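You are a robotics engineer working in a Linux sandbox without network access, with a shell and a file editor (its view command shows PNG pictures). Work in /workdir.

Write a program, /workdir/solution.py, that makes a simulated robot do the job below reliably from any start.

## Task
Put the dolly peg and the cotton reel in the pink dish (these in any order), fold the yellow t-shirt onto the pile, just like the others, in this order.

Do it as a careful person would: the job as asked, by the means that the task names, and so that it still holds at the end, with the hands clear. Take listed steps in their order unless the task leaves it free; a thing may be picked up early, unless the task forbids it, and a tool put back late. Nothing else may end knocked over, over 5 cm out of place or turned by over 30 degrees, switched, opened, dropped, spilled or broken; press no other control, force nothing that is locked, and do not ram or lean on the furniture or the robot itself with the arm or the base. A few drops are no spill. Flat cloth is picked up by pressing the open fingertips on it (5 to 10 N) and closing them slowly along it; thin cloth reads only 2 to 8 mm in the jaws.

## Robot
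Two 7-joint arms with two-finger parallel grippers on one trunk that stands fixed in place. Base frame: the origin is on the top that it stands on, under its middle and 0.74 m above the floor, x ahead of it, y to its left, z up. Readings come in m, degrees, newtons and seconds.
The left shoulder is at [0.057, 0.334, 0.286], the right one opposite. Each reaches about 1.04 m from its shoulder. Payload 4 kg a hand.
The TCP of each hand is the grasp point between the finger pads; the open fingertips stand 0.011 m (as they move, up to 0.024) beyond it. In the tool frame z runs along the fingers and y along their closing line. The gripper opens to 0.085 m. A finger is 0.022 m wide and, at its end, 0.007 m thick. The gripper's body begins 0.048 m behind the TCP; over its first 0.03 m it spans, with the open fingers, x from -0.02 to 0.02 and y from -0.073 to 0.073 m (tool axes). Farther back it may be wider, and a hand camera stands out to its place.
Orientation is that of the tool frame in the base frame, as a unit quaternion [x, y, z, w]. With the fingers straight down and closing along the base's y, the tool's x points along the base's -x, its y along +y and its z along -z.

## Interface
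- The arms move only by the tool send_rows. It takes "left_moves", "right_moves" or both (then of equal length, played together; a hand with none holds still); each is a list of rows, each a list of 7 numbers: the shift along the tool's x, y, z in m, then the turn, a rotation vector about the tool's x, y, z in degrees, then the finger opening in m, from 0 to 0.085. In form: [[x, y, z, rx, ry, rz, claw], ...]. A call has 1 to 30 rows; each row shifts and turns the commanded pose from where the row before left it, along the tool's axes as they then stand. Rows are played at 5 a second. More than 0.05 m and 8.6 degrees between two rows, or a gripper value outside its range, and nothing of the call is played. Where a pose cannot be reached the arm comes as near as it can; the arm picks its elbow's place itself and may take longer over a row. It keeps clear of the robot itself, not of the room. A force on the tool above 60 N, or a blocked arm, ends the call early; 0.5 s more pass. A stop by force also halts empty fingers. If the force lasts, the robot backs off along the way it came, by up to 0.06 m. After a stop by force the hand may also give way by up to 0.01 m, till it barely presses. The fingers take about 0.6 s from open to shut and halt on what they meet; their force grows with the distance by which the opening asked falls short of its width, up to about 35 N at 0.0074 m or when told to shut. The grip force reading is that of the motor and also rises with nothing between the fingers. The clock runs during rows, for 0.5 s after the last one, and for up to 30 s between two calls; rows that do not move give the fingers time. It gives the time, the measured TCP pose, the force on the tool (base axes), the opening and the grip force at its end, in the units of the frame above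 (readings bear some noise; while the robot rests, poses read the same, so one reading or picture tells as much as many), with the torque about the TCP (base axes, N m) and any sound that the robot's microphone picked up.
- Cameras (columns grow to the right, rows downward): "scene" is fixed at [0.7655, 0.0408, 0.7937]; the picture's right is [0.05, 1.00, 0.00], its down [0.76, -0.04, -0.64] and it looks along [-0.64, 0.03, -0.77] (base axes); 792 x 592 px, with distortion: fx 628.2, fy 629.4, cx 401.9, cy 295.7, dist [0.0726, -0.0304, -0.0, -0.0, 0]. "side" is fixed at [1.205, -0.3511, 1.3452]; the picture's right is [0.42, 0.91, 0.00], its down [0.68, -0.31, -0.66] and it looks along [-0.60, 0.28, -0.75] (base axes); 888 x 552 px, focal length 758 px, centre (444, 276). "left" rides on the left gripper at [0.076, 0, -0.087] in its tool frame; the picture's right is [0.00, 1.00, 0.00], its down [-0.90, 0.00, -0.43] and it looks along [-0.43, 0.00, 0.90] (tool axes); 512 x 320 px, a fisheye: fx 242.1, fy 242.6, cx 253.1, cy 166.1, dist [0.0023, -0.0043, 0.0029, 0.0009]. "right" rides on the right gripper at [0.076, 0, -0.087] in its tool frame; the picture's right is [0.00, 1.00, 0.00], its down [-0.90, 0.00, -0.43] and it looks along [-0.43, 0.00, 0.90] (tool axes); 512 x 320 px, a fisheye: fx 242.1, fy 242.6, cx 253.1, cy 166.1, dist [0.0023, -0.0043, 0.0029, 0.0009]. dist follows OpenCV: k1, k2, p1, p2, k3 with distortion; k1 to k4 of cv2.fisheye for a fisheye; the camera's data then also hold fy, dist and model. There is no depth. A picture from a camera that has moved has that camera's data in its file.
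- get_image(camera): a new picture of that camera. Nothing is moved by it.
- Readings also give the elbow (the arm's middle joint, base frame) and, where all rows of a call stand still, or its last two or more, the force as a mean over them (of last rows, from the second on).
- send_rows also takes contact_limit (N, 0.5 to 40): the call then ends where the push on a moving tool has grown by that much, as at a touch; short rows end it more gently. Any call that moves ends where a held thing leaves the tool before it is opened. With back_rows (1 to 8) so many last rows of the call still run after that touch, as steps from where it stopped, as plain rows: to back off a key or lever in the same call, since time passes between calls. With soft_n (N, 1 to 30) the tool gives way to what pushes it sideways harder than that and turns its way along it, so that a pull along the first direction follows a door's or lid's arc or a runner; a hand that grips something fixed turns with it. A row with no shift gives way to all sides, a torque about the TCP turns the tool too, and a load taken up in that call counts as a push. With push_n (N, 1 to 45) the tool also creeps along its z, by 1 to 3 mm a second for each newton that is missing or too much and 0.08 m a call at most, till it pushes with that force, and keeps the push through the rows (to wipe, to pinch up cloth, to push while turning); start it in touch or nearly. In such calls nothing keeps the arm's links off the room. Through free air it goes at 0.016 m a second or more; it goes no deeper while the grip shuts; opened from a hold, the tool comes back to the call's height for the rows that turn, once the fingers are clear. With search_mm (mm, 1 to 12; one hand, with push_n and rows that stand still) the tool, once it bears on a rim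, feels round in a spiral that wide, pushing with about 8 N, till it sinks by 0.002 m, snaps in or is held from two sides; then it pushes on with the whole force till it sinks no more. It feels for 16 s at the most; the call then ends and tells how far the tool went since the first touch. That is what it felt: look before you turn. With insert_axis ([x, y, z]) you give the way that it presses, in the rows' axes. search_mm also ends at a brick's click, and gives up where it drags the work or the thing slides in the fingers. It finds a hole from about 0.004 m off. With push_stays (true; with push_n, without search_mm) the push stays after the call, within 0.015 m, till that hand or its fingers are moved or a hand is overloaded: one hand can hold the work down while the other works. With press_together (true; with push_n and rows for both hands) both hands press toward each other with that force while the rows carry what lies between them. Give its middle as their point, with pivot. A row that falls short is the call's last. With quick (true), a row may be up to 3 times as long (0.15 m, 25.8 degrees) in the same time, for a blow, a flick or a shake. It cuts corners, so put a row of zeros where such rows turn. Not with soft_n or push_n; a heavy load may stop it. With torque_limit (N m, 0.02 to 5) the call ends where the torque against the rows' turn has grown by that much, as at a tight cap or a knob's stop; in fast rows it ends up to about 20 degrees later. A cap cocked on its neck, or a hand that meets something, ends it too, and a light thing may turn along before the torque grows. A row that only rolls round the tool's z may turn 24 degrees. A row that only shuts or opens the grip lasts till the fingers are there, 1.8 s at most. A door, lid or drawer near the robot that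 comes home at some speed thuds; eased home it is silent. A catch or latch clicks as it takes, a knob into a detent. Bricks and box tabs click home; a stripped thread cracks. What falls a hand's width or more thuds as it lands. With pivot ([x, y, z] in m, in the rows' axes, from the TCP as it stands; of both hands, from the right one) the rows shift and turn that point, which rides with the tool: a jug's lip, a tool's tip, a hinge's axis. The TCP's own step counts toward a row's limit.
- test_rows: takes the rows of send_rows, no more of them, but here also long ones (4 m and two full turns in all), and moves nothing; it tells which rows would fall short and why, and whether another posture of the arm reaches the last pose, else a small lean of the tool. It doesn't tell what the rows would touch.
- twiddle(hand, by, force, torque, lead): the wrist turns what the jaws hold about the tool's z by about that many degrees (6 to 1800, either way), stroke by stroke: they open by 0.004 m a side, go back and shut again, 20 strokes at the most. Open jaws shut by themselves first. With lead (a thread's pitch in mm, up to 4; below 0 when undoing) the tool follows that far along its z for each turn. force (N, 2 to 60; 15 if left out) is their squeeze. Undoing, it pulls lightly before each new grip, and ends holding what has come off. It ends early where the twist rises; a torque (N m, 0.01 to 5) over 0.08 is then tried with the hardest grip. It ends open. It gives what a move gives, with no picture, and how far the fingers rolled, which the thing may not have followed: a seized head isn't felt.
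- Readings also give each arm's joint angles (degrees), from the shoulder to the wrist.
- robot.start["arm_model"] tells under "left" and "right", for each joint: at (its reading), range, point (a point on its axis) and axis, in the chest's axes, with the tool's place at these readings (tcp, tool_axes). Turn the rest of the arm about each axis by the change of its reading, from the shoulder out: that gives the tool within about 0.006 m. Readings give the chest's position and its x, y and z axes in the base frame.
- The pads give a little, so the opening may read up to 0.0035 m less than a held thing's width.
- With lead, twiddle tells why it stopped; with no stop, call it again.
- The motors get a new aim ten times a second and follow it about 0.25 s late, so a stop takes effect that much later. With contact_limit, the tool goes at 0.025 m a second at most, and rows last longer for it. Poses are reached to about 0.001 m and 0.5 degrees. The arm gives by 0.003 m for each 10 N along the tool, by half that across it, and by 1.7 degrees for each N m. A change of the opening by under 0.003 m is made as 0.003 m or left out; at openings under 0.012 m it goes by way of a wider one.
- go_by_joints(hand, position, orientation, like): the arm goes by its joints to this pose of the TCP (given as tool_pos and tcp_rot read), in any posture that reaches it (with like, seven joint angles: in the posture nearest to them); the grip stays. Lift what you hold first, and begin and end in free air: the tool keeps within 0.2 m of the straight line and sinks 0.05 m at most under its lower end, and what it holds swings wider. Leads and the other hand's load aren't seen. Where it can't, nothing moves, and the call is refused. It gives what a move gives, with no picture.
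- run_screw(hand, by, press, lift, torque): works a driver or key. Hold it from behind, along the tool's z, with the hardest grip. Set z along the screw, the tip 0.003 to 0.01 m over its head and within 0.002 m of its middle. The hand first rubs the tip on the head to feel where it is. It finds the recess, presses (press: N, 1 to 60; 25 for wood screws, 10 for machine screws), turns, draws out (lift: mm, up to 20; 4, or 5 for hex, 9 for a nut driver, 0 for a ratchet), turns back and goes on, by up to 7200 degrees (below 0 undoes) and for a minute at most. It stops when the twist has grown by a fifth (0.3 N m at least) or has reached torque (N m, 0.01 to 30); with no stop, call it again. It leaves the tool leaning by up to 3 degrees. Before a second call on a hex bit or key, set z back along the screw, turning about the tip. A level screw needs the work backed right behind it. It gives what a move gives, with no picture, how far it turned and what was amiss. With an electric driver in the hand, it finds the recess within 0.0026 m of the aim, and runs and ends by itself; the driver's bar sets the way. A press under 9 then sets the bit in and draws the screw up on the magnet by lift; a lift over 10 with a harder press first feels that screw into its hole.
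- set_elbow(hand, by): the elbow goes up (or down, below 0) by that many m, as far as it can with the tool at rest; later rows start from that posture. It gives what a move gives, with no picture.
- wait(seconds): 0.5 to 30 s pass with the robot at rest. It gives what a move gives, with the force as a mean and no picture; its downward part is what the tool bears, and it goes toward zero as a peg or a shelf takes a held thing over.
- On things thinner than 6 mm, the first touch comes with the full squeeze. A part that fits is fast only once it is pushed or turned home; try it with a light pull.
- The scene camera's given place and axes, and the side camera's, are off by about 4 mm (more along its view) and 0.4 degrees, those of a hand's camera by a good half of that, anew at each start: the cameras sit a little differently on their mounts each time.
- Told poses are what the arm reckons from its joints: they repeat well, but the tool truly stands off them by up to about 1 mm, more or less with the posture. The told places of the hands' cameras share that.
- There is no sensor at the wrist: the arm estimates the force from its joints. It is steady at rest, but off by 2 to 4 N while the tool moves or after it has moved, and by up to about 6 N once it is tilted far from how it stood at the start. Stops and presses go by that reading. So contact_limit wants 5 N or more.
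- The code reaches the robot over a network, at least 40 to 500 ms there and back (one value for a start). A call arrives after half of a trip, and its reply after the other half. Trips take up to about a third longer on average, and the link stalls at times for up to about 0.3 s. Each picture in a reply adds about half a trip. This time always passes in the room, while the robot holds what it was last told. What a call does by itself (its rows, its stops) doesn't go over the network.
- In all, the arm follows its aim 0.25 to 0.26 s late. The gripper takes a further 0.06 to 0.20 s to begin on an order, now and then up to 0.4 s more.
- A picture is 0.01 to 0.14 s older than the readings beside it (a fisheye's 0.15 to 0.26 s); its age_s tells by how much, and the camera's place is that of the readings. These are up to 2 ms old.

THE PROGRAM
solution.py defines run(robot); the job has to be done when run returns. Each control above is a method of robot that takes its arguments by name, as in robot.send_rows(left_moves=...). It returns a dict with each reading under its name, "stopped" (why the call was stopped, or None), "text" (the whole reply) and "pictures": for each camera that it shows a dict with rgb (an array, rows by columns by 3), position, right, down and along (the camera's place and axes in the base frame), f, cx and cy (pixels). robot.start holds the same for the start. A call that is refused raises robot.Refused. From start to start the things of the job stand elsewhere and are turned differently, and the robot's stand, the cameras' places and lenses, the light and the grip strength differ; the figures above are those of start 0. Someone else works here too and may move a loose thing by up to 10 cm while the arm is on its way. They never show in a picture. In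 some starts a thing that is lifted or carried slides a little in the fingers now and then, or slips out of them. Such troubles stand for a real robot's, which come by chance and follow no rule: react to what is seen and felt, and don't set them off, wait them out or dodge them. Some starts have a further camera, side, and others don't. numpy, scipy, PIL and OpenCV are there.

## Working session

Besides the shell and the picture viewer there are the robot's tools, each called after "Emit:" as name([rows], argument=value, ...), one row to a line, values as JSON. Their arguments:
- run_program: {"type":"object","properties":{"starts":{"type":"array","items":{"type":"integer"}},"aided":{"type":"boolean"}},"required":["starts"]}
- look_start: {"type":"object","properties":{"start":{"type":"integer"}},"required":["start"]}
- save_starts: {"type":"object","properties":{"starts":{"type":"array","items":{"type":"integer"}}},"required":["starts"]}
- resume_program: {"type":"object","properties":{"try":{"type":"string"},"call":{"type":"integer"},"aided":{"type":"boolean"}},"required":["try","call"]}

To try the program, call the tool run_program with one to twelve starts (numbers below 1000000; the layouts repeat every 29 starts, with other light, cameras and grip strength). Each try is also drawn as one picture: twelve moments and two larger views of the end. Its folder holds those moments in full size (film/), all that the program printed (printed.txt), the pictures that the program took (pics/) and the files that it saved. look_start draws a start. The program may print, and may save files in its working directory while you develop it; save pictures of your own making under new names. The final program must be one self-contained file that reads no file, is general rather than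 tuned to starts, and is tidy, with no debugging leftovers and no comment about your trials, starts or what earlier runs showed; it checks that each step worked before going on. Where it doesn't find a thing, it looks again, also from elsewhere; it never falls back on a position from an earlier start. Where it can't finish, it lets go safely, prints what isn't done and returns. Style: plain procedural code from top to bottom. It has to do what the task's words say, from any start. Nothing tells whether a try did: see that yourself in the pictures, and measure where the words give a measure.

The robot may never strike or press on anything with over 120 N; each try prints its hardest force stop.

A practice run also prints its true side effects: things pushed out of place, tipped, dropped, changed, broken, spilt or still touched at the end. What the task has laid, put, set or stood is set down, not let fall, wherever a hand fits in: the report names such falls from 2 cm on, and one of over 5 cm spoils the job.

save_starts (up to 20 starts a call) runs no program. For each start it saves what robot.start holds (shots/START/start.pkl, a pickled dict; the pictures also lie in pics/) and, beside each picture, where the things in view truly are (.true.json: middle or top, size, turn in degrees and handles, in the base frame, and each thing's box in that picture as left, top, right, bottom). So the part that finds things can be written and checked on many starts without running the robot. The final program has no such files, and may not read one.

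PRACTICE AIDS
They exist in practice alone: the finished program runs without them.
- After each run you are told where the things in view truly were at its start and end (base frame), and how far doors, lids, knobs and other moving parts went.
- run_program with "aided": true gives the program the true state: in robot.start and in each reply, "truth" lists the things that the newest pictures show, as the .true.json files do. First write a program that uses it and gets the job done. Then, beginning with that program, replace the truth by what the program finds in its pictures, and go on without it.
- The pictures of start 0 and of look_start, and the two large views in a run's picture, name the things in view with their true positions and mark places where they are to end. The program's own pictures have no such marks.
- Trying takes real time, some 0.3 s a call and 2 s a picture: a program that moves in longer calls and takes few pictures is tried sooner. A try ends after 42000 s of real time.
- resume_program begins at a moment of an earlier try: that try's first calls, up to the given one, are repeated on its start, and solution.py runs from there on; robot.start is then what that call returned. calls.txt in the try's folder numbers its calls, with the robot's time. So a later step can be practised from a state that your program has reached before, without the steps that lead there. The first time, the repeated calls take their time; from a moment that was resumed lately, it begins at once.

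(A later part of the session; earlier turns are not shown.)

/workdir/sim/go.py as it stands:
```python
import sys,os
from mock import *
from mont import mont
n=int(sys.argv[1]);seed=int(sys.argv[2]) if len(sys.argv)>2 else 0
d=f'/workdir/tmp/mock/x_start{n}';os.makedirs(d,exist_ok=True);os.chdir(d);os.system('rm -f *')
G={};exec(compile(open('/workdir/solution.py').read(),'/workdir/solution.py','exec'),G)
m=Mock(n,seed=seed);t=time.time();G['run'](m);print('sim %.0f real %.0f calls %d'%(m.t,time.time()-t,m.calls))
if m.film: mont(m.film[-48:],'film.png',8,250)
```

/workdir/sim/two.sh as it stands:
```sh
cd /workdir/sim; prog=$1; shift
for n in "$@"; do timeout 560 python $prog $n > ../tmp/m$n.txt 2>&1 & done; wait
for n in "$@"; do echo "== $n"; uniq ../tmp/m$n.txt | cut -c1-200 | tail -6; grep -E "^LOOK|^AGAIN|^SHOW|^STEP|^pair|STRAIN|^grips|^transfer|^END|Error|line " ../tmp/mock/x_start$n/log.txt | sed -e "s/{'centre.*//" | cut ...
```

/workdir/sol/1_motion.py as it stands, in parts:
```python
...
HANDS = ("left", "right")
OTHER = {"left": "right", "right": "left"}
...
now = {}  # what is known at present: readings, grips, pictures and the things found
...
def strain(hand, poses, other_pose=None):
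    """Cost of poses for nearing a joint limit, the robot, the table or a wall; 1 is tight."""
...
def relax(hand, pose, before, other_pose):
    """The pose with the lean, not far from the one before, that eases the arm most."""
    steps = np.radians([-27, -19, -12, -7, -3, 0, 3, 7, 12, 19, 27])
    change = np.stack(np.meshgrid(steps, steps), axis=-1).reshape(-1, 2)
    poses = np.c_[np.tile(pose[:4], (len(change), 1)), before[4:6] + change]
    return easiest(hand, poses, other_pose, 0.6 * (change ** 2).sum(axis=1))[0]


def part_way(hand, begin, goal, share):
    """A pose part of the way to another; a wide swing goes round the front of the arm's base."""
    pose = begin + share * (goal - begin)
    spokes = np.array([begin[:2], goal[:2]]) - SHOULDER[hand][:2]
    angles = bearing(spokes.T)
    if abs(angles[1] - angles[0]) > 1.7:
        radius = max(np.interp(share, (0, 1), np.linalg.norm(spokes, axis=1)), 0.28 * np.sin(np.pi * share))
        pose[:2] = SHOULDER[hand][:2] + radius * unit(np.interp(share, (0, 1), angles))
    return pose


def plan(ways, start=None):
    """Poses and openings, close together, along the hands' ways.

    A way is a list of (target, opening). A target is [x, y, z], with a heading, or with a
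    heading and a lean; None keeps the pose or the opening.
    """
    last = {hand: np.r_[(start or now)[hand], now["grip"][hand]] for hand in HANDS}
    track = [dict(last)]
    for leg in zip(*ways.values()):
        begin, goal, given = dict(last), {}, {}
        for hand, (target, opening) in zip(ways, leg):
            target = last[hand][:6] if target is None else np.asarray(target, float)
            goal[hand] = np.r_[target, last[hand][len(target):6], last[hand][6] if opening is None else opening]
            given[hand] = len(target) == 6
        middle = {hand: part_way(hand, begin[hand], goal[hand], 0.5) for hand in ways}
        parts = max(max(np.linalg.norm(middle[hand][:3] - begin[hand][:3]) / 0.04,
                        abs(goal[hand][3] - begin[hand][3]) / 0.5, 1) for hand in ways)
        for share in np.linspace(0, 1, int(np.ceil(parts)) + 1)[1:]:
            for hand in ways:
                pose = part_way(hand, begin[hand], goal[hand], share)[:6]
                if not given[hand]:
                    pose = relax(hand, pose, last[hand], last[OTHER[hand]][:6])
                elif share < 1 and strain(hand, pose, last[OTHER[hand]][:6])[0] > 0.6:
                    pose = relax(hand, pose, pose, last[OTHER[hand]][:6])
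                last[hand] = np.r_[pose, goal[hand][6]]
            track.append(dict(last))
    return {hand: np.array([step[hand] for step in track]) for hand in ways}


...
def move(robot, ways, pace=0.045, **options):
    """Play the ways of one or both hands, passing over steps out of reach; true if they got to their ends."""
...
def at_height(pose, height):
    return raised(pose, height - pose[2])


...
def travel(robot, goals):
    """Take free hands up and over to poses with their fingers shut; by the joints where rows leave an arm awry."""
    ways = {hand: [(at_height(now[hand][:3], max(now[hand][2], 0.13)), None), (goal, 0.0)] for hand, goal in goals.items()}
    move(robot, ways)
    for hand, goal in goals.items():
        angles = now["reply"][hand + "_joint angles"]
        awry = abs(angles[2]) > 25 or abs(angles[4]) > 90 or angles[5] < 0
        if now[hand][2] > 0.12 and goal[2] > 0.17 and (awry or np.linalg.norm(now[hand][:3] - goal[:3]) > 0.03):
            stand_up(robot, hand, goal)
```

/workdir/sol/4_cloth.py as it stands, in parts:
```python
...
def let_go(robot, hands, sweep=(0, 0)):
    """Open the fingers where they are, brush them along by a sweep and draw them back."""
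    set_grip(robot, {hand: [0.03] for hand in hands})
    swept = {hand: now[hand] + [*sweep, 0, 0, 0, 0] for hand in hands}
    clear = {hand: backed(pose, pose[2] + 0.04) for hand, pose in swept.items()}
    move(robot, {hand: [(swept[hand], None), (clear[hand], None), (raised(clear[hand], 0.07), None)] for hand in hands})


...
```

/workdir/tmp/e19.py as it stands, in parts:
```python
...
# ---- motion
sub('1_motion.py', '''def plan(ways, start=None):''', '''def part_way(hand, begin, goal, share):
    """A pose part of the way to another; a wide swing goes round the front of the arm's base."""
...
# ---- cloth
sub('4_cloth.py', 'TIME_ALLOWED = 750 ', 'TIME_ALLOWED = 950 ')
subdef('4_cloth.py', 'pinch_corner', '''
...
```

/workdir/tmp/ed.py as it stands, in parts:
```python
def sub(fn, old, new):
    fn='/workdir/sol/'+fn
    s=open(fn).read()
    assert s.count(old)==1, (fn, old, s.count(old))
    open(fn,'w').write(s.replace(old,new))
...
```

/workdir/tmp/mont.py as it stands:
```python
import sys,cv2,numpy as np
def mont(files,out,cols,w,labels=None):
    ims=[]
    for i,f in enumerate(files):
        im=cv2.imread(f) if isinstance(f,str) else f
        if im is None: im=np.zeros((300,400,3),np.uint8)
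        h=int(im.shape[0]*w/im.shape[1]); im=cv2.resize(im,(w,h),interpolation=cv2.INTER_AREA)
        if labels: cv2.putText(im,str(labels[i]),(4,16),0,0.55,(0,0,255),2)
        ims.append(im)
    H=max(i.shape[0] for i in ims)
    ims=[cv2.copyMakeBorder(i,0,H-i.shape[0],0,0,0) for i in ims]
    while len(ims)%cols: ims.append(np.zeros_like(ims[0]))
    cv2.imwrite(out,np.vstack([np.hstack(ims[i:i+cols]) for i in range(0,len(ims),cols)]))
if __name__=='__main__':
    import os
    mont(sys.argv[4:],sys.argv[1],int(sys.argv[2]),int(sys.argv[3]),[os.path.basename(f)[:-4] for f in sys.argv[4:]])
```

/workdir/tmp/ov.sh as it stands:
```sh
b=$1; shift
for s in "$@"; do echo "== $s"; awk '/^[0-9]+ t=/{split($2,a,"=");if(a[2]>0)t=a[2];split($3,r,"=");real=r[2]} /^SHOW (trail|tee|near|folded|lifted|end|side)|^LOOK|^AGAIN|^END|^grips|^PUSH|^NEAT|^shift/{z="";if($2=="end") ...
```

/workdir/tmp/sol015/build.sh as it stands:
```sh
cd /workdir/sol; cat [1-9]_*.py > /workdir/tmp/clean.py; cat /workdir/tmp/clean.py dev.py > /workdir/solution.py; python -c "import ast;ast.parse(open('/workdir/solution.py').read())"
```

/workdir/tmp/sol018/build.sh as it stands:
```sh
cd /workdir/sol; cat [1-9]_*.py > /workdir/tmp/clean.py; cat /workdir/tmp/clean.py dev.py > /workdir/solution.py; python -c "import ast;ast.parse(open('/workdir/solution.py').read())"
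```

```bash
cd /workdir/tmp && python - <<'EOF'
from ed import *
sub('1_motion.py','''    ways = {hand: [(at_height(now[hand][:3], max(now[hand][2], 0.13)), None), (goal, 0.0)] for hand, goal in goals.items()}
    move(robot, ways)
''','''    move(robot, {hand: [(at_height(now[hand][:3], 0.13) if now[hand][2] < 0.11 else None, None), (goal, 0.0)]
                 for hand, goal in goals.items()})
''')
EOF
cd .. && sh sol/build.sh && sh tmp/ov.sh 018 16 18 20 21 23 24 25 27 28 0 10
```

```text
== 16
trail 0.237 @169 | trail 0.255 @199 | trail 0.285 @226 | side 1 0.66 0.24 0.320 @251 | trail 0.370 @272 | side -1 0.76 0.15 0.276 @296 | LAY@296 | near 0.77 0.368 @334 | LOOK 0.77/0.82 up0 L0.368 ex-0.004@334 | LAY@334 | near 0.81 0.403 @371 | LOOK 0.81/0.81 up1 L0.403 ex-0.002@371 | LAY@371 | near 0.94 0.420 @409 | LOOK 0.94/0.79 up0 L0.420 ex-0.011@409 | folded 0.168 0.410 0.92 @446 | folded 0.170 0.202 0.94 @519 | lifted 0 1700 @536 | lean -0.74@544 | end 0.183 0.204 0.95  z0.082@560 | END [ 0.028  0.    -0.006 -0.004] 11@560 | PUSH 0 -1 right c0.0@560 | end 0.183 0.204 0.94  z0.082@576 | END [ 0.024  0.001 -0.007 -0.004] 9@576 | PUSH 0 -1 right c0.0@576 | end 0.183 0.205 0.93  z0.082@592 | END [ 0.02   0.001 -0.006 -0.004] 11@592 | PUSH 0 -1 right c0.0@592 | end 0.183 0.204 0.93  z0.082@608 | END [ 0.02   0.001 -0.006 -0.004] 9@608 | NEAT True@608 | end spread 0.178 0.202 0.96  z0.082@634 | end brush 0.187 0.189 0.94  z0.085@656 | real 14886
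== 18
trail 0.166 @155 | trail 0.257 @180 | trail 0.270 @212 | side -1 0.55 0.86 0.221 @241 | trail 0.312 @260 | trail 0.292 @307 | trail 0.245 @331 | trail 0.237 @352 | trail 0.220 @378 | trail 0.319 @419 | side -1 0.75 0.05 0.264 @445 | LAY@445 | near 0.59 0.333 @486 | side -1 0.71 0.02 0.264 @486 | trail 0.403 @511 | side -1 0.70 0.05 0.275 @540 | LAY@540 | near 0.86 0.394 @579 | LOOK 0.86/0.81 up0 L0.394 ex0.004@579 | folded 0.178 0.398 0.93 @605 | folded 0.186 0.186 0.96 @646 | lifted 0 1860 @658 | lean -0.55@664 | end 0.180 0.197 0.92  z0.085@680 | END [ 0.005  0.013 -0.    -0.025] -4@680 | PUSH 1 -1 left c0.0@680 | end 0.180 0.197 0.92  z0.085@693 | END [ 0.004  0.01   0.    -0.022] -4@693 | NEAT True@693 | end brush 0.189 0.181 0.96  z0.085@711 | end spread 0.189 0.182 0.96  z0.085@732 | real 17007
== 20
trail 0.258 @166 | trail 0.301 @193 | side 1 0.75 0.05 0.299 @223 | LAY@223 | near 0.79 0.414 @275 | LOOK 0.79/0.82 up0 L0.414 ex0.005@275 | LAY@275 | near 0.79 0.366 @313 | LOOK 0.79/0.81 up1 L0.366 ex0.002@313 | LAY@313 | near 0.91 0.415 @358 | LOOK 0.91/0.79 up0 L0.415 ex0.004@358 | folded 0.174 0.409 0.98 @386 | folded 0.176 0.199 0.99 @428 | lifted 0 1763 @441 | lean 0.684@449 | end 0.180 0.205 0.97  z0.082@469 | END [ 0.011 -0.014 -0.003  0.007] -4@469 | PUSH 0 -1 left c0.0@469 | end 0.180 0.205 0.98  z0.082@486 | END [ 0.009 -0.014 -0.002  0.007] -2@486 | NEAT True@486 | end spread 0.182 0.206 0.97  z0.076@504 | end brush 0.178 0.200 0.98  z0.096@522 | real 13285
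== 21
trail 0.258 @166 | trail 0.346 @194 | tee 0.95 @219 | LAY@219 | near 0.64 0.361 @256 | side 1 0.61 0.05 0.259 @256 | LAY@256 | near 0.64 0.346 @300 | side 1 0.55 0.00 0.214 @300 | LAY@300 | near 0.68 0.328 @341 | LOOK 0.68/0.79 up0 L0.328 ex-0.025@341 | LAY@341 | near 0.86 0.406 @382 | LOOK 0.86/0.78 up0 L0.406 ex-0.020@382 | folded 0.163 0.414 0.97 @419 | folded 0.171 0.206 0.97 @480 | lifted 0 1706 @496 | lean 0.554@505 | end 0.172 0.206 0.93  z0.08@527 | END [ 0.005 -0.014 -0.003  0.002] -2@527 | NEAT True@527 | end brush 0.175 0.183 0.95  z0.105@541 | end spread 0.182 0.186 0.92  z0.101@559 | real 14013
== 23
trail 0.247 @178 | trail 0.344 @206 | side 1 0.70 0.07 0.295 @230 | LAY@230 | near 0.79 0.386 @274 | LOOK 0.79/0.82 up0 L0.386 ex0.013@274 | LAY@274 | near 0.91 0.414 @320 | LOOK 0.91/0.81 up1 L0.414 ex-0.003@320 | LAY@320 | near 0.91 0.411 @358 | LOOK 0.91/0.79 up0 L0.411 ex0.001@358 | folded 0.184 0.409 0.97 @388 | folded 0.186 0.202 0.96 @451 | lifted 795 1860 @470 | folded 0.200 0.208 0.94 @480 | lifted 0 2000 @498 | lean 0.935@508 | end 0.205 0.199 0.89  z0.093@536 | END [ 0.02   0.001  0.012 -0.015] 3@536 | PUSH 0 -1 left c0.0@536 | end 0.205 0.198 0.89  z0.093@545 | END [ 0.018  0.     0.013 -0.015] 3@545 | PUSH 0 -1 left c0.0@545 | end 0.205 0.199 0.89  z0.093@554 | END [ 0.019  0.001  0.012 -0.015] 3@554 | PUSH 0 -1 left c0.0@554 | end 0.205 0.198 0.89  z0.093@563 | END [ 0.018  0.     0.013 -0.015] 3@563 | NEAT False@563 | end spread 0.212 0.200 0.88  z0.094@582 | end brush 0.212 0.198 0.89  z0.093@601 | AGAIN@601 | AGAIN@687 | AGAIN@727 | AGAIN@767 | real 14068
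== 24
trail 0.162 @149 | trail 0.309 @174 | side 1 0.73 0.06 0.299 @196 | LAY@196 | near 0.73 0.368 @238 | LOOK 0.73/0.82 up0 L0.368 ex0.011@238 | LAY@238 | near 0.91 0.410 @277 | LOOK 0.91/0.81 up1 L0.410 ex-0.008@277 | LAY@277 | near 0.92 0.412 @314 | LOOK 0.92/0.79 up0 L0.412 ex0.000@314 | folded 0.175 0.404 0.95 @338 | folded 0.174 0.198 0.96 @376 | lifted 0 1743 @387 | lean 0.559@394 | end 0.178 0.197 0.97  z0.08@414 | END [ 0.02  -0.012 -0.012  0.002] 5@414 | PUSH 0 -1 left c0.0@414 | end 0.178 0.197 0.96  z0.08@424 | END [ 0.015 -0.012 -0.009  0.001] 5@424 | PUSH 0 -1 left c0.0@424 | end 0.177 0.197 0.96  z0.08@433 | END [ 0.016 -0.013 -0.01   0.002] 6@433 | PUSH 0 -1 left c0.0@433 | end 0.177 0.197 0.96  z0.08@443 | END [ 0.017 -0.012 -0.012  0.002] 5@443 | NEAT True@443 | end brush 0.189 0.177 0.95  z0.102@466 | end spread 0.191 0.176 0.95  z0.102@482 | real 11479
== 25
trail 0.257 @162 | trail 0.313 @190 | trail 0.332 @247 | side 1 0.74 0.12 0.288 @271 | trail 0.382 @289 | side 1 0.53 0.79 0.300 @314 | side -1 0.53 0.86 0.278 @314 | tee 0.92 @314 | LAY@314 | near 0.60 0.302 @358 | side 1 0.60 0.61 0.293 @358 | side -1 0.60 0.06 0.292 @358 | LAY@358 | near 0.91 0.422 @391 | LOOK 0.91/0.81 up0 L0.422 ex-0.029@391 | folded 0.165 0.420 0.99 @409 | folded 0.169 0.205 0.98 @479 | lifted 0 1691 @494 | lean -0.69@500 | end 0.175 0.209 0.99  z0.08@523 | END [ 0.021 -0.003 -0.003  0.003] 9@523 | PUSH 0 -1 right c0.0@523 | end 0.176 0.209 0.99  z0.08@541 | END [ 0.021 -0.002 -0.003  0.001] 9@541 | PUSH 0 -1 right c0.0@541 | end 0.175 0.209 0.99  z0.08@559 | END [ 0.02  -0.003 -0.004  0.001] 9@559 | PUSH 0 -1 right c0.0@559 | end 0.176 0.209 0.99  z0.08@578 | END [ 0.021 -0.002 -0.003  0.001] 9@578 | NEAT True@578 | end spread 0.176 0.211 0.99  z0.08@605 | end brush 0.177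 0.211 1.00  z0.08@637 | real 13515
== 27
trail 0.214 @158 | trail 0.265 @183 | trail 0.307 @207 | side 1 0.54 1.00 0.282 @230 | trail 0.255 @249 | trail 0.248 @275 | trail 0.229 @302 | trail 0.269 @325 | side -1 0.76 0.21 0.239 @351 | LAY@351 | trail 0.312 @413 | trail 0.311 @469 | tee 0.90 @493 | LAY@493 | near 0.86 0.414 @538 | LOOK 0.86/0.82 up0 L0.414 ex-0.038@538 | LAY@538 | near 0.94 0.418 @574 | LOOK 0.94/0.81 up1 L0.418 ex0.002@574 | LAY@574 | near 0.92 0.417 @612 | LOOK 0.92/0.79 up0 L0.417 ex-0.004@612 | folded 0.167 0.412 0.98 @638 | folded 0.176 0.198 0.96 @680 | lifted 5 1760 @691 | lean 0.416@697 | real 17080
== 28
trail 0.216 @154 | trail 0.323 @177 | side 1 0.71 0.06 0.268 @202 | LAY@202 | trail 0.279 @257 | trail 0.246 @283 | trail 0.313 @306 | side -1 0.71 0.14 0.307 @329 | LAY@329 | near 0.71 0.389 @369 | LOOK 0.71/0.82 up0 L0.389 ex-0.002@369 | LAY@369 | near 0.85 0.410 @409 | LOOK 0.85/0.81 up1 L0.410 ex-0.004@409 | LAY@409 | near 0.91 0.412 @445 | LOOK 0.91/0.79 up0 L0.412 ex0.009@445 | folded 0.168 0.415 0.95 @465 | folded 0.166 0.200 0.97 @508 | lifted 602 1654 @520 | folded 0.182 0.196 0.97 @531 | lifted 0 1820 @548 | lean -0.57@554 | end 0.181 0.210 0.93  z0.086@567 | END [ 0.005 -0.011  0.009  0.004] 9@567 | NEAT True@567 | end spread 0.180 0.209 0.92  z0.083@582 | end brush 0.181 0.209 0.93  z0.081@596 | real 14490
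== 0
trail 0.255 @163 | trail 0.363 @187 | side 1 0.72 0.08 0.303 @209 | LAY@209 | near 0.84 0.403 @261 | LOOK 0.84/0.82 up0 L0.403 ex0.007@261 | folded 0.176 0.407 0.92 @290 | folded 0.197 0.211 0.95 @355 | lifted 4 1971 @372 | lean 0.607@380 | end 0.201 0.202 0.90  z0.08@402 | END [ 0.033 -0.011 -0.005  0.001] 3@402 | PUSH 0 -1 left c0.0@402 | end 0.200 0.204 0.90  z0.08@414 | END [ 0.033 -0.011 -0.005  0.001] 1@414 | PUSH 0 -1 left c0.0@414 | end 0.199 0.202 0.91  z0.08@426 | END [ 0.031 -0.011 -0.005  0.001] 3@426 | PUSH 0 -1 left c0.0@426 | end 0.198 0.203 0.91  z0.08@438 | END [ 0.031 -0.011 -0.005  0.001] 3@438 | NEAT False@438 | end brush 0.187 0.200 0.91  z0.101@459 | end spread 0.189 0.200 0.90  z0.101@477 | AGAIN@477 | trail 0.242 @562 | trail 0.311 @594 | side -1 0.73 0.06 0.257 @621 | LAY@621 | near 0.62 0.356 @660 | side -1 0.71 0.03 0.212 @660 | LAY@660 | trail 0.364 @722 | AGAIN@755 | real 16452
== 10
trail 0.238 @153 | trail 0.247 @179 | trail 0.283 @206 | side 1 0.53 0.97 0.242 @227 | side -1 0.54 0.01 0.224 @227 | trail 0.388 @246 | side 1 0.58 1.00 0.247 @266 | trail 0.294 @287 | trail 0.245 @319 | trail 0.258 @347 | trail 0.316 @380 | side 1 0.53 0.46 0.243 @402 | trail 0.298 @424 | trail 0.272 @456 | trail 0.247 @484 | trail 0.250 @514 | side -1 0.58 0.31 0.243 @538 | trail 0.285 @561 | trail 0.290 @597 | side -1 0.62 0.15 0.227 @624 | trail 0.333 @642 | tee 0.79 @668 | trail 0.327 @689 | real 17036
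```

```bash
cd /workdir && nproc && sh sim/two.sh go4.py 0 13 && sh sim/two.sh go2.py 0 2
```

```text
2
== 0
  !! overstretch 0.131 of 0.090
  !! overstretch 0.129 of 0.090
  !! overstretch 0.130 of 0.090
  !! overstretch 0.131 of 0.090
put True False
sim 29 real 18 calls 10
SHOW folded 0.172 0.210 1.00 
pair 0.91 right [ 0.338  0.197  0.012 -0.664 -0.551  0.203] -> [ 0.2    0.474  0.062 -1.606] left [ 0.206  0.195  0.012  0.453 -0.486 -0.437] -> [ 0.208  0.605  0.062 -1.606]
SHOW lifted 0 1721 
SHOW over 
SHOW down 
   STRAIN right 0.84 1 / 4 [ 0.153  0.478  0.062 -1.606 -0.184  0.569]
SHOW end 0.186 0.194 0.98 
END [ 0.012  0.026  0.    -0.047] -0.38594055175779507
== 13
  !! overstretch 0.129 of 0.090
  !! overstretch 0.128 of 0.090
  !! overstretch 0.129 of 0.090
  !! overstretch 0.130 of 0.090
put True False
sim 27 real 10 calls 10
SHOW folded 0.172 0.210 1.00 
pair 0.41 right [ 0.366  0.112  0.012 -0.646 -0.499  0.15 ] -> [ 0.242  0.206  0.062 -1.571] left [ 0.236  0.108  0.012  0.297 -0.214 -0.254] -> [ 0.246  0.336  0.062 -1.571]
SHOW lifted 0 1720 
SHOW over 
SHOW down 
   STRAIN left 3.29 1 / 4 [ 0.197  0.335  0.062 -1.571 -0.214 -0.289]
SHOW end 0.186 0.193 1.00 
END [ 0.006  0.024  0.006 -0.045] -0.895156860351569
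== 0
sides True
half False
put False
neat False
sim 55 real 8 calls 20
SHOW side 1 0.86 0.00 0.329 
SHOW side -1 0.52 0.80 0.331 
pair 0.14 left [ 0.459  0.144  0.008  1.588 -0.     0.   ] -> [0.256 0.145 0.018 1.571] right [ 0.365 -0.172  0.008 -1.553  0.     0.   ] -> [ 0.167 -0.18   0.018 -1.571]
grips [0.204 0.085 0.115 0.41 ] goal (array([0.232, 0.23 ]), -1.5707963267948966) spots [ 0.459  0.144  0.365 -0.172]
SHOW laid 
SHOW down 
SHOW near 0.96 0.416 
LOOK whole 0.96/0.89 up 0 L 0.416 excess 0.004 [0.234 0.085 0.134 0.397] -91.88120898935159
pair 0.09 left [0.459 0.115 0.008 1.538 0.    0.   ] -> [0.291 0.124 0.018 1.538] right [ 0.349 -0.194  0.008 -1.604  0.    -0.   ] -> [ 0.376 -0.198  0.018 -1.604]
SHOW down 
SHOW folded 0.223 0.407 0.96 
== 2
  !! overstretch 0.337 of 0.300
sides True
half False
put False
neat False
sim 101 real 15 calls 36
SHOW side 1 0.52 0.80 0.332 
SHOW side -1 0.82 0.00 0.332 
pair 0.10 right [ 0.462 -0.515  0.008  1.553  0.     0.   ] -> [ 0.274 -0.511  0.018  1.571] left [ 0.383 -0.192  0.008 -1.588  0.    -0.   ] -> [ 0.185 -0.186  0.018 -1.571]
grips [0.204 0.085 0.115 0.41 ] goal (array([ 0.25 , -0.596]), 1.5707963267948966) spots [ 0.462 -0.515  0.383 -0.192]
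SHOW laid 
SHOW down 
SHOW near 0.92 0.417 
LOOK whole 0.92/0.89 up 0 L 0.417 excess -0.022 [0.212 0.069 0.131 0.388] 92.1370531734936
pair 0.11 right [ 0.461 -0.498  0.008  1.608 -0.     0.   ] -> [ 0.274 -0.511  0.018  1.571] left [ 0.368 -0.183  0.008 -1.533  0.     0.   ] -> [ 0.185 -0.186  0.018 -1.571]
grips [0.204 0.085 0.115 0.41 ] goal (array([ 0.25 , -0.596]), 1.5707963267948966) spots [ 0.461 -0.498  0.368 -0.183]
SHOW laid 
SHOW down 
SHOW near 0.95 0.416 
LOOK whole 0.95/0.88 up 1 L 0.416 excess -0.016 [0.216 0.078 0.128 0.396] 91.10872339368781
pair 0.11 right [ 0.462 -0.493  0.008  1.59  -0.     0.   ] -> [ 0.274 -0.511  0.018  1.571] left [ 0.368 -0.177  0.008 -1.551  0.     0.   ] -> [ 0.185 -0.186  0.018 -1.571]
grips [0.204 0.085 0.115 0.41 ] goal (array([ 0.25 , -0.596]), 1.5707963267948966) spots [ 0.462 -0.493  0.368 -0.177]
SHOW laid 
SHOW down 
SHOW near 0.93 0.418 
LOOK whole 0.93/0.87 up 0 L 0.418 excess -0.021 [0.213 0.071 0.132 0.39 ] 92.38916017567252
pair 0.10 right [ 0.461 -0.493  0.008  1.612 -0.     0.   ] -> [ 0.305 -0.489  0.018  1.612] left [ 0.367 -0.178  0.008 -1.529  0.     0.   ] -> [ 0.374 -0.167  0.018 -1.529]
SHOW down 
SHOW folded 0.290 0.404 0.84 
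```

```bash
cd /workdir/tmp && python - <<'EOF'
from ed import *
sub('1_motion.py','''def part_way(''','''def eased(hand, pose, other_pose):
    """The pose as it is, or leaning otherwise if it strains the arm."""
    return relax(hand, pose, pose, other_pose) if strain(hand, pose, other_pose)[0] > 0.6 else pose


def part_way(''')
sub('1_motion.py','''                elif share < 1 and strain(hand, pose, last[OTHER[hand]][:6])[0] > 0.6:
                    pose = relax(hand, pose, pose, last[OTHER[hand]][:6])
''','''                elif share < 1:
                    pose = eased(hand, pose, last[OTHER[hand]][:6])
''')
sub('4_cloth.py','''    swept = {hand: now[hand] + [*sweep, 0, 0, 0, 0] for hand in hands}
''','''    swept = {hand: now[hand] + [*sweep, 0, 0, 0, 0] for hand in HANDS}
    swept = {hand: eased(hand, swept[hand], swept[OTHER[hand]]) for hand in hands}
''')
EOF
cd .. && sh sol/build.sh && cd tmp && python kin.py half,put 2>&1 | cut -c1-200
```

```text
0 (0.269, 0.537, -1.5) [0.232 0.02 ] half 0.2 L0.0 R0.0 @3/12 take l(   0|  0   0) r(  -0|-20   0) end l(   0| 21   7) r(  -0| -1   0) 0.2s
0 (0.269, 0.537, -1.5) [0.232 0.02 ] put 0.4 L0.0 R0.0 @5/23 take l(  17|-12 -15) r( -37|-25   6) end l( -92| -2   3) r( -92| -8  33) 0.6s
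1 (0.16, 0.601, -15) [0.232 0.02 ] half 0.2 L0.0 R0.0 @3/12 take l(   0|  0   0) r(  -0|-20   0) end l(   0| 21   7) r(  -0| -1   0) 0.2s
1 (0.16, 0.601, -15) [0.232 0.02 ] put 1.2 L0.0 R0.6 @22/23 take l(  17|-12 -15) r( -37|-25   6) end l(-105|-11   9) r(-105|-39  42) 0.8s
2 (0.297, 0.005, 31.5) [ 0.25  -0.376] half 0.2 L0.0 R0.0 @1/14 take l( -15| 15  -4) r(   0| -8  -0) end l(  -3|  5 -13) r(   0|-15  -0) 0.2s
2 (0.297, 0.005, 31.5) [ 0.25  -0.376] put 0.8 L0.0 R0.1 @4/21 take l(  57|-26 -21) r( -17|-16  16) end l( 121|-11 -19) r( 121| -6   7) 0.3s
3 (0.143, 0.541, -31.5) [0.21 0.02] half 0.2 L0.0 R0.0 @3/12 take l(-180|  0  -0) r(   0| -4  -0) end l(-180|  0  -1) r(   0| -7   6) 0.3s
3 (0.143, 0.541, -31.5) [0.21 0.02] put 1.7 L0.3 R0.2 @20/23 take l(  27|-24 -24) r( 143|-48  23) end l(-121|-49 -14) r(  59|-38  33) 0.8s
4 (0.238, -0.032, 16.5) [ 0.25  -0.397] half 0.4 L0.0 R0.0 @0/14 take l(-180|  4   0) r(   0|  0   0) end l(-180|  1  -4) r(   0|  0   6) 0.3s
4 (0.238, -0.032, 16.5) [ 0.25  -0.397] put 0.8 L0.1 R0.1 @4/17 take l(  57|-26 -21) r( -17|-16  16) end l( 106|-11 -17) r( 106|-12   5) 0.3s
5 (0.303, 0.518, -15) [0.232 0.02 ] half 0.2 L0.0 R0.0 @3/12 take l(   0|  0   0) r(  -0|-20   0) end l(   0| 21   7) r(  -0| -1   0) 0.2s
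5 (0.303, 0.518, -15) [0.232 0.02 ] put 0.4 L0.0 R0.0 @16/23 take l(  17|-12 -15) r( -37|-25   6) end l(-105| -5   3) r(-105| -6  38) 0.6s
6 (0.263, 0.54, 6) [0.232 0.02 ] half 0.2 L0.0 R0.0 @3/12 take l(   0|  0   0) r(  -0|-20   0) end l(   0| 21   7) r(  -0| -1   0) 0.2s
6 (0.263, 0.54, 6) [0.232 0.02 ] put 0.4 L0.0 R0.0 @5/23 take l(  17|-12 -15) r( -37|-25   6) end l( -84| -2   0) r( -84|-13  25) 0.5s
7 (0.321, 0.403, -6) [0.232 0.02 ] half 0.2 L0.0 R0.0 @3/12 take l(   0|  0   0) r(  -0|-20   0) end l(   0| 21   7) r(  -0| -1   0) 0.2s
7 (0.321, 0.403, -6) [0.232 0.02 ] put 0.4 L0.0 R0.0 @15/21 take l(  17|-12 -15) r( -37|-25   6) end l( -96| -2  -3) r( -96|-11  22) 0.5s
8 (0.21, 0.071, -16.5) [ 0.25 -0.36] half 0.2 L0.0 R0.0 @12/14 take l(-180|  4   0) r(  -0|  0   0) end l(-180|  1  -1) r(  -0| -3   0) 0.3s
8 (0.21, 0.071, -16.5) [ 0.25 -0.36] put 0.8 L0.0 R0.1 @4/17 take l(  57|-26 -21) r( -17|-16  16) end l(  74|-21  -5) r(  74|  3   9) 0.3s
9 (0.272, 0.403, 18) [0.232 0.02 ] half 0.2 L0.0 R0.0 @3/12 take l(   0|  0   0) r(  -0|-20   0) end l(   0| 21   7) r(  -0| -1   0) 0.2s
9 (0.272, 0.403, 18) [0.232 0.02 ] put 0.3 L0.0 R0.0 @5/23 take l(  17|-12 -15) r( -37|-25   6) end l( -72| -2 -23) r( -72| -2   4) 0.5s
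10 (0.218, -0.049, 178.5) [0.27 0.36] half 0.1 L0.0 R0.0 @5/14 take l(  -0|-20   0) r(   0|  0   0) end l(  -0| -3   0) r(   0| 17   6) 0.2s
10 (0.218, -0.049, 178.5) [0.27 0.36] put 0.6 L0.0 R0.0 @0/17 take l( -27| -5  -9) r(  57| 26  21) end l(  88| -1  -4) r(  88| -8  20) 0.3s
11 (0.233, 0.042, 195) [0.27  0.405] half 0.2 L0.0 R0.0 @7/14 take l(   0| -4  -0) r( 180| -0   0) end l(   0| -1  -1) r( 180|  3   6) 0.2s
11 (0.233, 0.042, 195) [0.27  0.405] put 0.6 L0.0 R0.0 @0/17 take l( -27| -5  -9) r(  57| 26  21) end l( 105| -3  -3) r( 105| -5  22) 0.3s
12 (0.267, 0.606, 4.5) [0.232 0.02 ] half 0.2 L0.0 R0.0 @3/12 take l(   0|  0   0) r(  -0|-20   0) end l(   0| 21   7) r(  -0| -1   0) 0.2s
12 (0.267, 0.606, 4.5) [0.232 0.02 ] put 0.4 L0.0 R0.0 @21/23 take l(  17|-12 -15) r( -37|-25   6) end l( -85| -5   0) r( -85| -7  37) 0.6s
13 (0.311, 0.273, -15) [ 0.25 -0.09] half 0.8 L0.1 R0.1 @0/10 take l(  30| -3  -2) r(  -0|-12   0) end l(   7| 15   4) r(  -0| -6   0) 0.2s
13 (0.311, 0.273, -15) [ 0.25 -0.09] put 0.3 L0.0 R0.0 @0/20 take l(  17| -8 -13) r( -27|-23  -0) end l(-105| -9  -4) r(-105| -3  23) 0.4s
14 (0.2, 0.54, -18) [0.232 0.02 ] half 0.2 L0.0 R0.0 @3/12 take l(   0|  0   0) r(  -0|-20   0) end l(   0| 21   7) r(  -0| -1   0) 0.2s
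14 (0.2, 0.54, -18) [0.232 0.02 ] put 0.7 L0.0 R0.2 @22/23 take l(  17|-12 -15) r( -37|-25   6) end l(-108|-12   4) r(-108|-39  35) 0.8s
15 (0.23, 0.11, 22) [ 0.25 -0.36] half 0.2 L0.0 R0.0 @13/15 take l(-180|  4   0) r(  -0|  0   0) end l(-180|  1  -1) r(  -0| -3   0) 0.3s
15 (0.23, 0.11, 22) [ 0.25 -0.36] put 0.9 L0.1 R0.1 @4/18 take l(  57|-26 -21) r( -17|-16  16) end l( 112|-31 -13) r( 112| -0  11) 0.4s
16 (0.24, -0.02, 13) [ 0.25 -0.38] half 0.2 L0.0 R0.0 @1/14 take l( -15| 15  -4) r(  -0| -8   0) end l(  -3|  8 -10) r(  -0|-11   6) 0.2s
16 (0.24, -0.02, 13) [ 0.25 -0.38] put 0.8 L0.0 R0.1 @4/17 take l(  57|-26 -21) r( -17|-16  16) end l( 103|-14 -16) r( 103| -7   6) 0.3s
17 (0.2, 0.55, 10) [0.232 0.02 ] half 0.2 L0.0 R0.0 @3/12 take l(   0|  0   0) r(  -0|-20   0) end l(   0| 21   7) r(  -0| -1   0) 0.2s
17 (0.2, 0.55, 10) [0.232 0.02 ] put 0.4 L0.0 R0.0 @22/23 take l(  17|-12 -15) r( -37|-25   6) end l( -80| -5   0) r( -80|-13  23) 0.5s
20 (0.29, 0.47, 12) [0.232 0.02 ] half 0.2 L0.0 R0.0 @3/12 take l(   0|  0   0) r(  -0|-20   0) end l(   0| 21   7) r(  -0| -1   0) 0.2s
20 (0.29, 0.47, 12) [0.232 0.02 ] put 0.3 L0.0 R0.0 @5/23 take l(  17|-12 -15) r( -37|-25   6) end l( -78|  1  -6) r( -78| -4  17) 0.5s
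22 (0.322, 0.61, -7.5) [0.232 0.02 ] half 0.2 L0.0 R0.0 @3/12 take l(   0|  0   0) r(  -0|-20   0) end l(   0| 21   7) r(  -0| -1   0) 0.2s
22 (0.322, 0.61, -7.5) [0.232 0.02 ] put 0.5 L0.0 R0.0 @5/23 take l(  17|-12 -15) r( -37|-25   6) end l( -97| -6   3) r( -97| -3  44) 0.6s
23 (0.2, 0.54, -33) [0.232 0.02 ] half 0.2 L0.0 R0.0 @3/12 take l(   0|  0   0) r(  -0|-20   0) end l(   0| 21   7) r(  -0| -1   0) 0.2s
23 (0.2, 0.54, -33) [0.232 0.02 ] put 1.4 L0.0 R0.8 @22/23 take l(  17|-12 -15) r( -37|-25   6) end l(-123|-19   6) r(-123|-43  41) 0.8s
24 (0.23, 0.48, 2) [0.232 0.02 ] half 0.2 L0.0 R0.0 @3/12 take l(   0|  0   0) r(  -0|-20   0) end l(   0| 21   7) r(  -0| -1   0) 0.2s
24 (0.23, 0.48, 2) [0.232 0.02 ] put 0.4 L0.0 R0.0 @5/23 take l(  17|-12 -15) r( -37|-25   6) end l( -88| -5  -3) r( -88|-26  19) 0.6s
26 (0.243, 0.52, 21) [0.21 0.02] half 0.2 L0.0 R0.0 @3/12 take l(-180|  0  -0) r(   0| -4  -0) end l(-180|  0  -1) r(   0| -7   6) 0.3s
26 (0.243, 0.52, 21) [0.21 0.02] put 0.5 L0.0 R0.0 @1/23 take l(  27|-24 -24) r( -37|-29   9) end l( -69|  0  -5) r( -69| -3  19) 0.5s
27 (0.28, 0.6, -27) [0.232 0.02 ] half 0.2 L0.0 R0.0 @3/12 take l(   0|  0   0) r(  -0|-20   0) end l(   0| 21   7) r(  -0| -1   0) 0.2s
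27 (0.28, 0.6, -27) [0.232 0.02 ] put 0.6 L0.0 R0.1 @21/23 take l(  17|-12 -15) r( -37|-25   6) end l(-117| -5  12) r(-117|-14  48) 0.7s
```

```bash
cd /workdir && sh sim/two.sh go.py 0 11 | cut -c1-160 | head -150
```

```text
== 0
  !! overstretch 0.331 of 0.278
  !! overstretch 0.333 of 0.278
  !! overstretch 0.337 of 0.278
   put pink dish [ 0.196 -0.174  0.02 ]
Not done: the t-shirt is not folded onto the pile
sim 1002 real 264 calls 380
SHOW trail 0.181 
SHOW trail 0.125 
SHOW trail 0.161 
SHOW trail 0.209 
SHOW side -1 0.31 0.96 0.211 
SHOW trail 0.304 
SHOW side 1 0.59 0.54 0.253 
SHOW trail 0.284 
SHOW trail 0.229 
SHOW trail 0.253 
SHOW trail 0.265 
SHOW side 1 0.49 0.59 0.227 
SHOW side -1 0.65 0.44 0.236 
pair 0.23 right [ 0.38   0.142  0.008 -0.593 -0.116  0.078] -> [ 0.256 -0.105  0.018 -1.571] left [ 0.152  0.201  0.008 -0.593 -0.347  0.234] -> [ 0.167  0.22  
grips [0.204 0.085 0.115 0.41 ] goal (array([ 0.232, -0.19 ]), 1.5707963267948966) spots [0.38  0.142 0.152 0.201]
SHOW laid 
SHOW down 
SHOW near 0.41 0.317 
SHOW side -1 0.48 0.52 0.218 
SHOW trail 0.196 
SHOW trail 0.160 
SHOW trail 0.227 
SHOW trail 0.203 
SHOW side 1 0.58 0.24 0.224 
SHOW side -1 0.52 0.48 0.291 
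pair 0.14 left [ 0.371 -0.049  0.008  1.065  0.     0.   ] -> [0.256 0.145 0.018 1.571] right [ 0.175 -0.159  0.008  1.065 -0.135 -0.244] -> [ 0.167 -0.18   0.0
grips [0.204 0.085 0.115 0.41 ] goal (array([0.232, 0.23 ]), -1.5707963267948966) spots [ 0.371 -0.049  0.175 -0.159]
SHOW laid 
SHOW down 
SHOW near 0.46 0.352 
SHOW side 1 0.54 0.07 0.285 
SHOW side -1 0.44 0.56 0.226 
SHOW trail 0.268 
SHOW trail 0.242 
SHOW trail 0.276 
SHOW side 1 0.64 0.35 0.263 
SHOW side -1 0.48 1.00 0.261 
pair 0.11 left [ 0.373 -0.002  0.008  0.942  0.     0.   ] -> [0.256 0.145 0.018 1.571] right [ 0.149 -0.139  0.008  0.942 -0.123 -0.169] -> [ 0.167 -0.18   0.0
grips [0.204 0.085 0.115 0.41 ] goal (array([0.232, 0.23 ]), -1.5707963267948966) spots [ 0.373 -0.002  0.149 -0.139]
SHOW laid 
SHOW down 
SHOW near 0.42 0.302 
SHOW trail 0.182 
SHOW trail 0.239 
SHOW trail 0.172 
SHOW trail 0.230 
SHOW side 1 0.52 0.17 0.232 
SHOW side -1 0.56 0.21 0.258 
pair 0.19 right [ 0.348  0.009  0.008 -1.117  0.     0.   ] -> [ 0.256 -0.105  0.018 -1.571] left [ 0.146  0.17   0.008 -1.117 -0.153  0.314] -> [ 0.167  0.22  
grips [0.204 0.085 0.115 0.41 ] goal (array([ 0.232, -0.19 ]), 1.5707963267948966) spots [0.348 0.009 0.146 0.17 ]
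SHOW laid 
SHOW down 
SHOW near 0.31 0.280 
SHOW side 1 0.36 0.55 0.298 
SHOW trail 0.259 
SHOW trail 0.151 
SHOW trail 0.221 
SHOW trail 0.068 
SHOW trail 0.097 
AGAIN
== 11
  !! overstretch 0.331 of 0.286
  !! overstretch 0.333 of 0.286
  !! overstretch 0.337 of 0.286
   put pink dish [0.231 0.674 0.021]
Not done: the t-shirt is not folded onto the pile
sim 981 real 226 calls 364
SHOW trail 0.204 
SHOW trail 0.363 
SHOW side 1 0.49 0.25 0.396 
SHOW side -1 0.60 0.13 0.305 
SHOW trail 0.303 
SHOW side 1 0.53 0.79 0.322 
SHOW side -1 0.65 0.00 0.315 
SHOW trail 0.346 
SHOW side 1 0.54 0.42 0.352 
SHOW side -1 0.60 0.32 0.264 
SHOW trail 0.251 
SHOW trail 0.238 
SHOW trail 0.256 
SHOW trail 0.274 
SHOW side 1 0.45 0.87 0.322 
SHOW side -1 0.72 0.01 0.228 
SHOW trail 0.278 
SHOW trail 0.197 
SHOW trail 0.222 
SHOW trail 0.207 
SHOW trail 0.261 
SHOW trail 0.229 
SHOW trail 0.222 
SHOW trail 0.200 
   STRAIN right 1.56 6 / 7 [ 0.443  0.51   0.018  1.745 -0.157  0.894]
   STRAIN right 1.8 0 / 26 [ 0.443  0.51   0.002  1.745 -0.157  0.894]
SHOW side 1 0.48 0.23 0.314 
SHOW side -1 0.52 0.08 0.327 
SHOW trail 0.306 
SHOW side 1 0.64 0.10 0.299 
SHOW side -1 0.53 0.82 0.336 
pair 0.10 left [ 0.423  0.404  0.008  1.169 -0.027 -0.064] -> [0.294 0.531 0.018 1.571] right [0.178 0.234 0.008 1.169 0.027 0.064] -> [0.205 0.206 0.018 1.571]
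grips [0.204 0.085 0.115 0.41 ] goal (array([0.27 , 0.616]), -1.5707963267948966) spots [0.423 0.404 0.178 0.234]
SHOW laid 
SHOW down 
SHOW near 0.45 0.335 
SHOW side 1 0.50 0.01 0.296 
SHOW trail 0.198 
SHOW trail 0.250 
SHOW trail 0.162 
SHOW trail 0.260 
SHOW side -1 0.38 0.97 0.321 
SHOW trail 0.315 
SHOW trail 0.342 
SHOW side 1 0.31 0.55 0.333 
SHOW side -1 0.46 0.01 0.326 
SHOW trail 0.327 
SHOW side 1 0.29 0.55 0.324 
SHOW trail 0.327 
SHOW side 1 0.30 0.76 0.313 
SHOW trail 0.328 
SHOW side 1 0.29 0.80 0.311 
SHOW trail 0.312 
SHOW trail 0.310 
AGAIN
```

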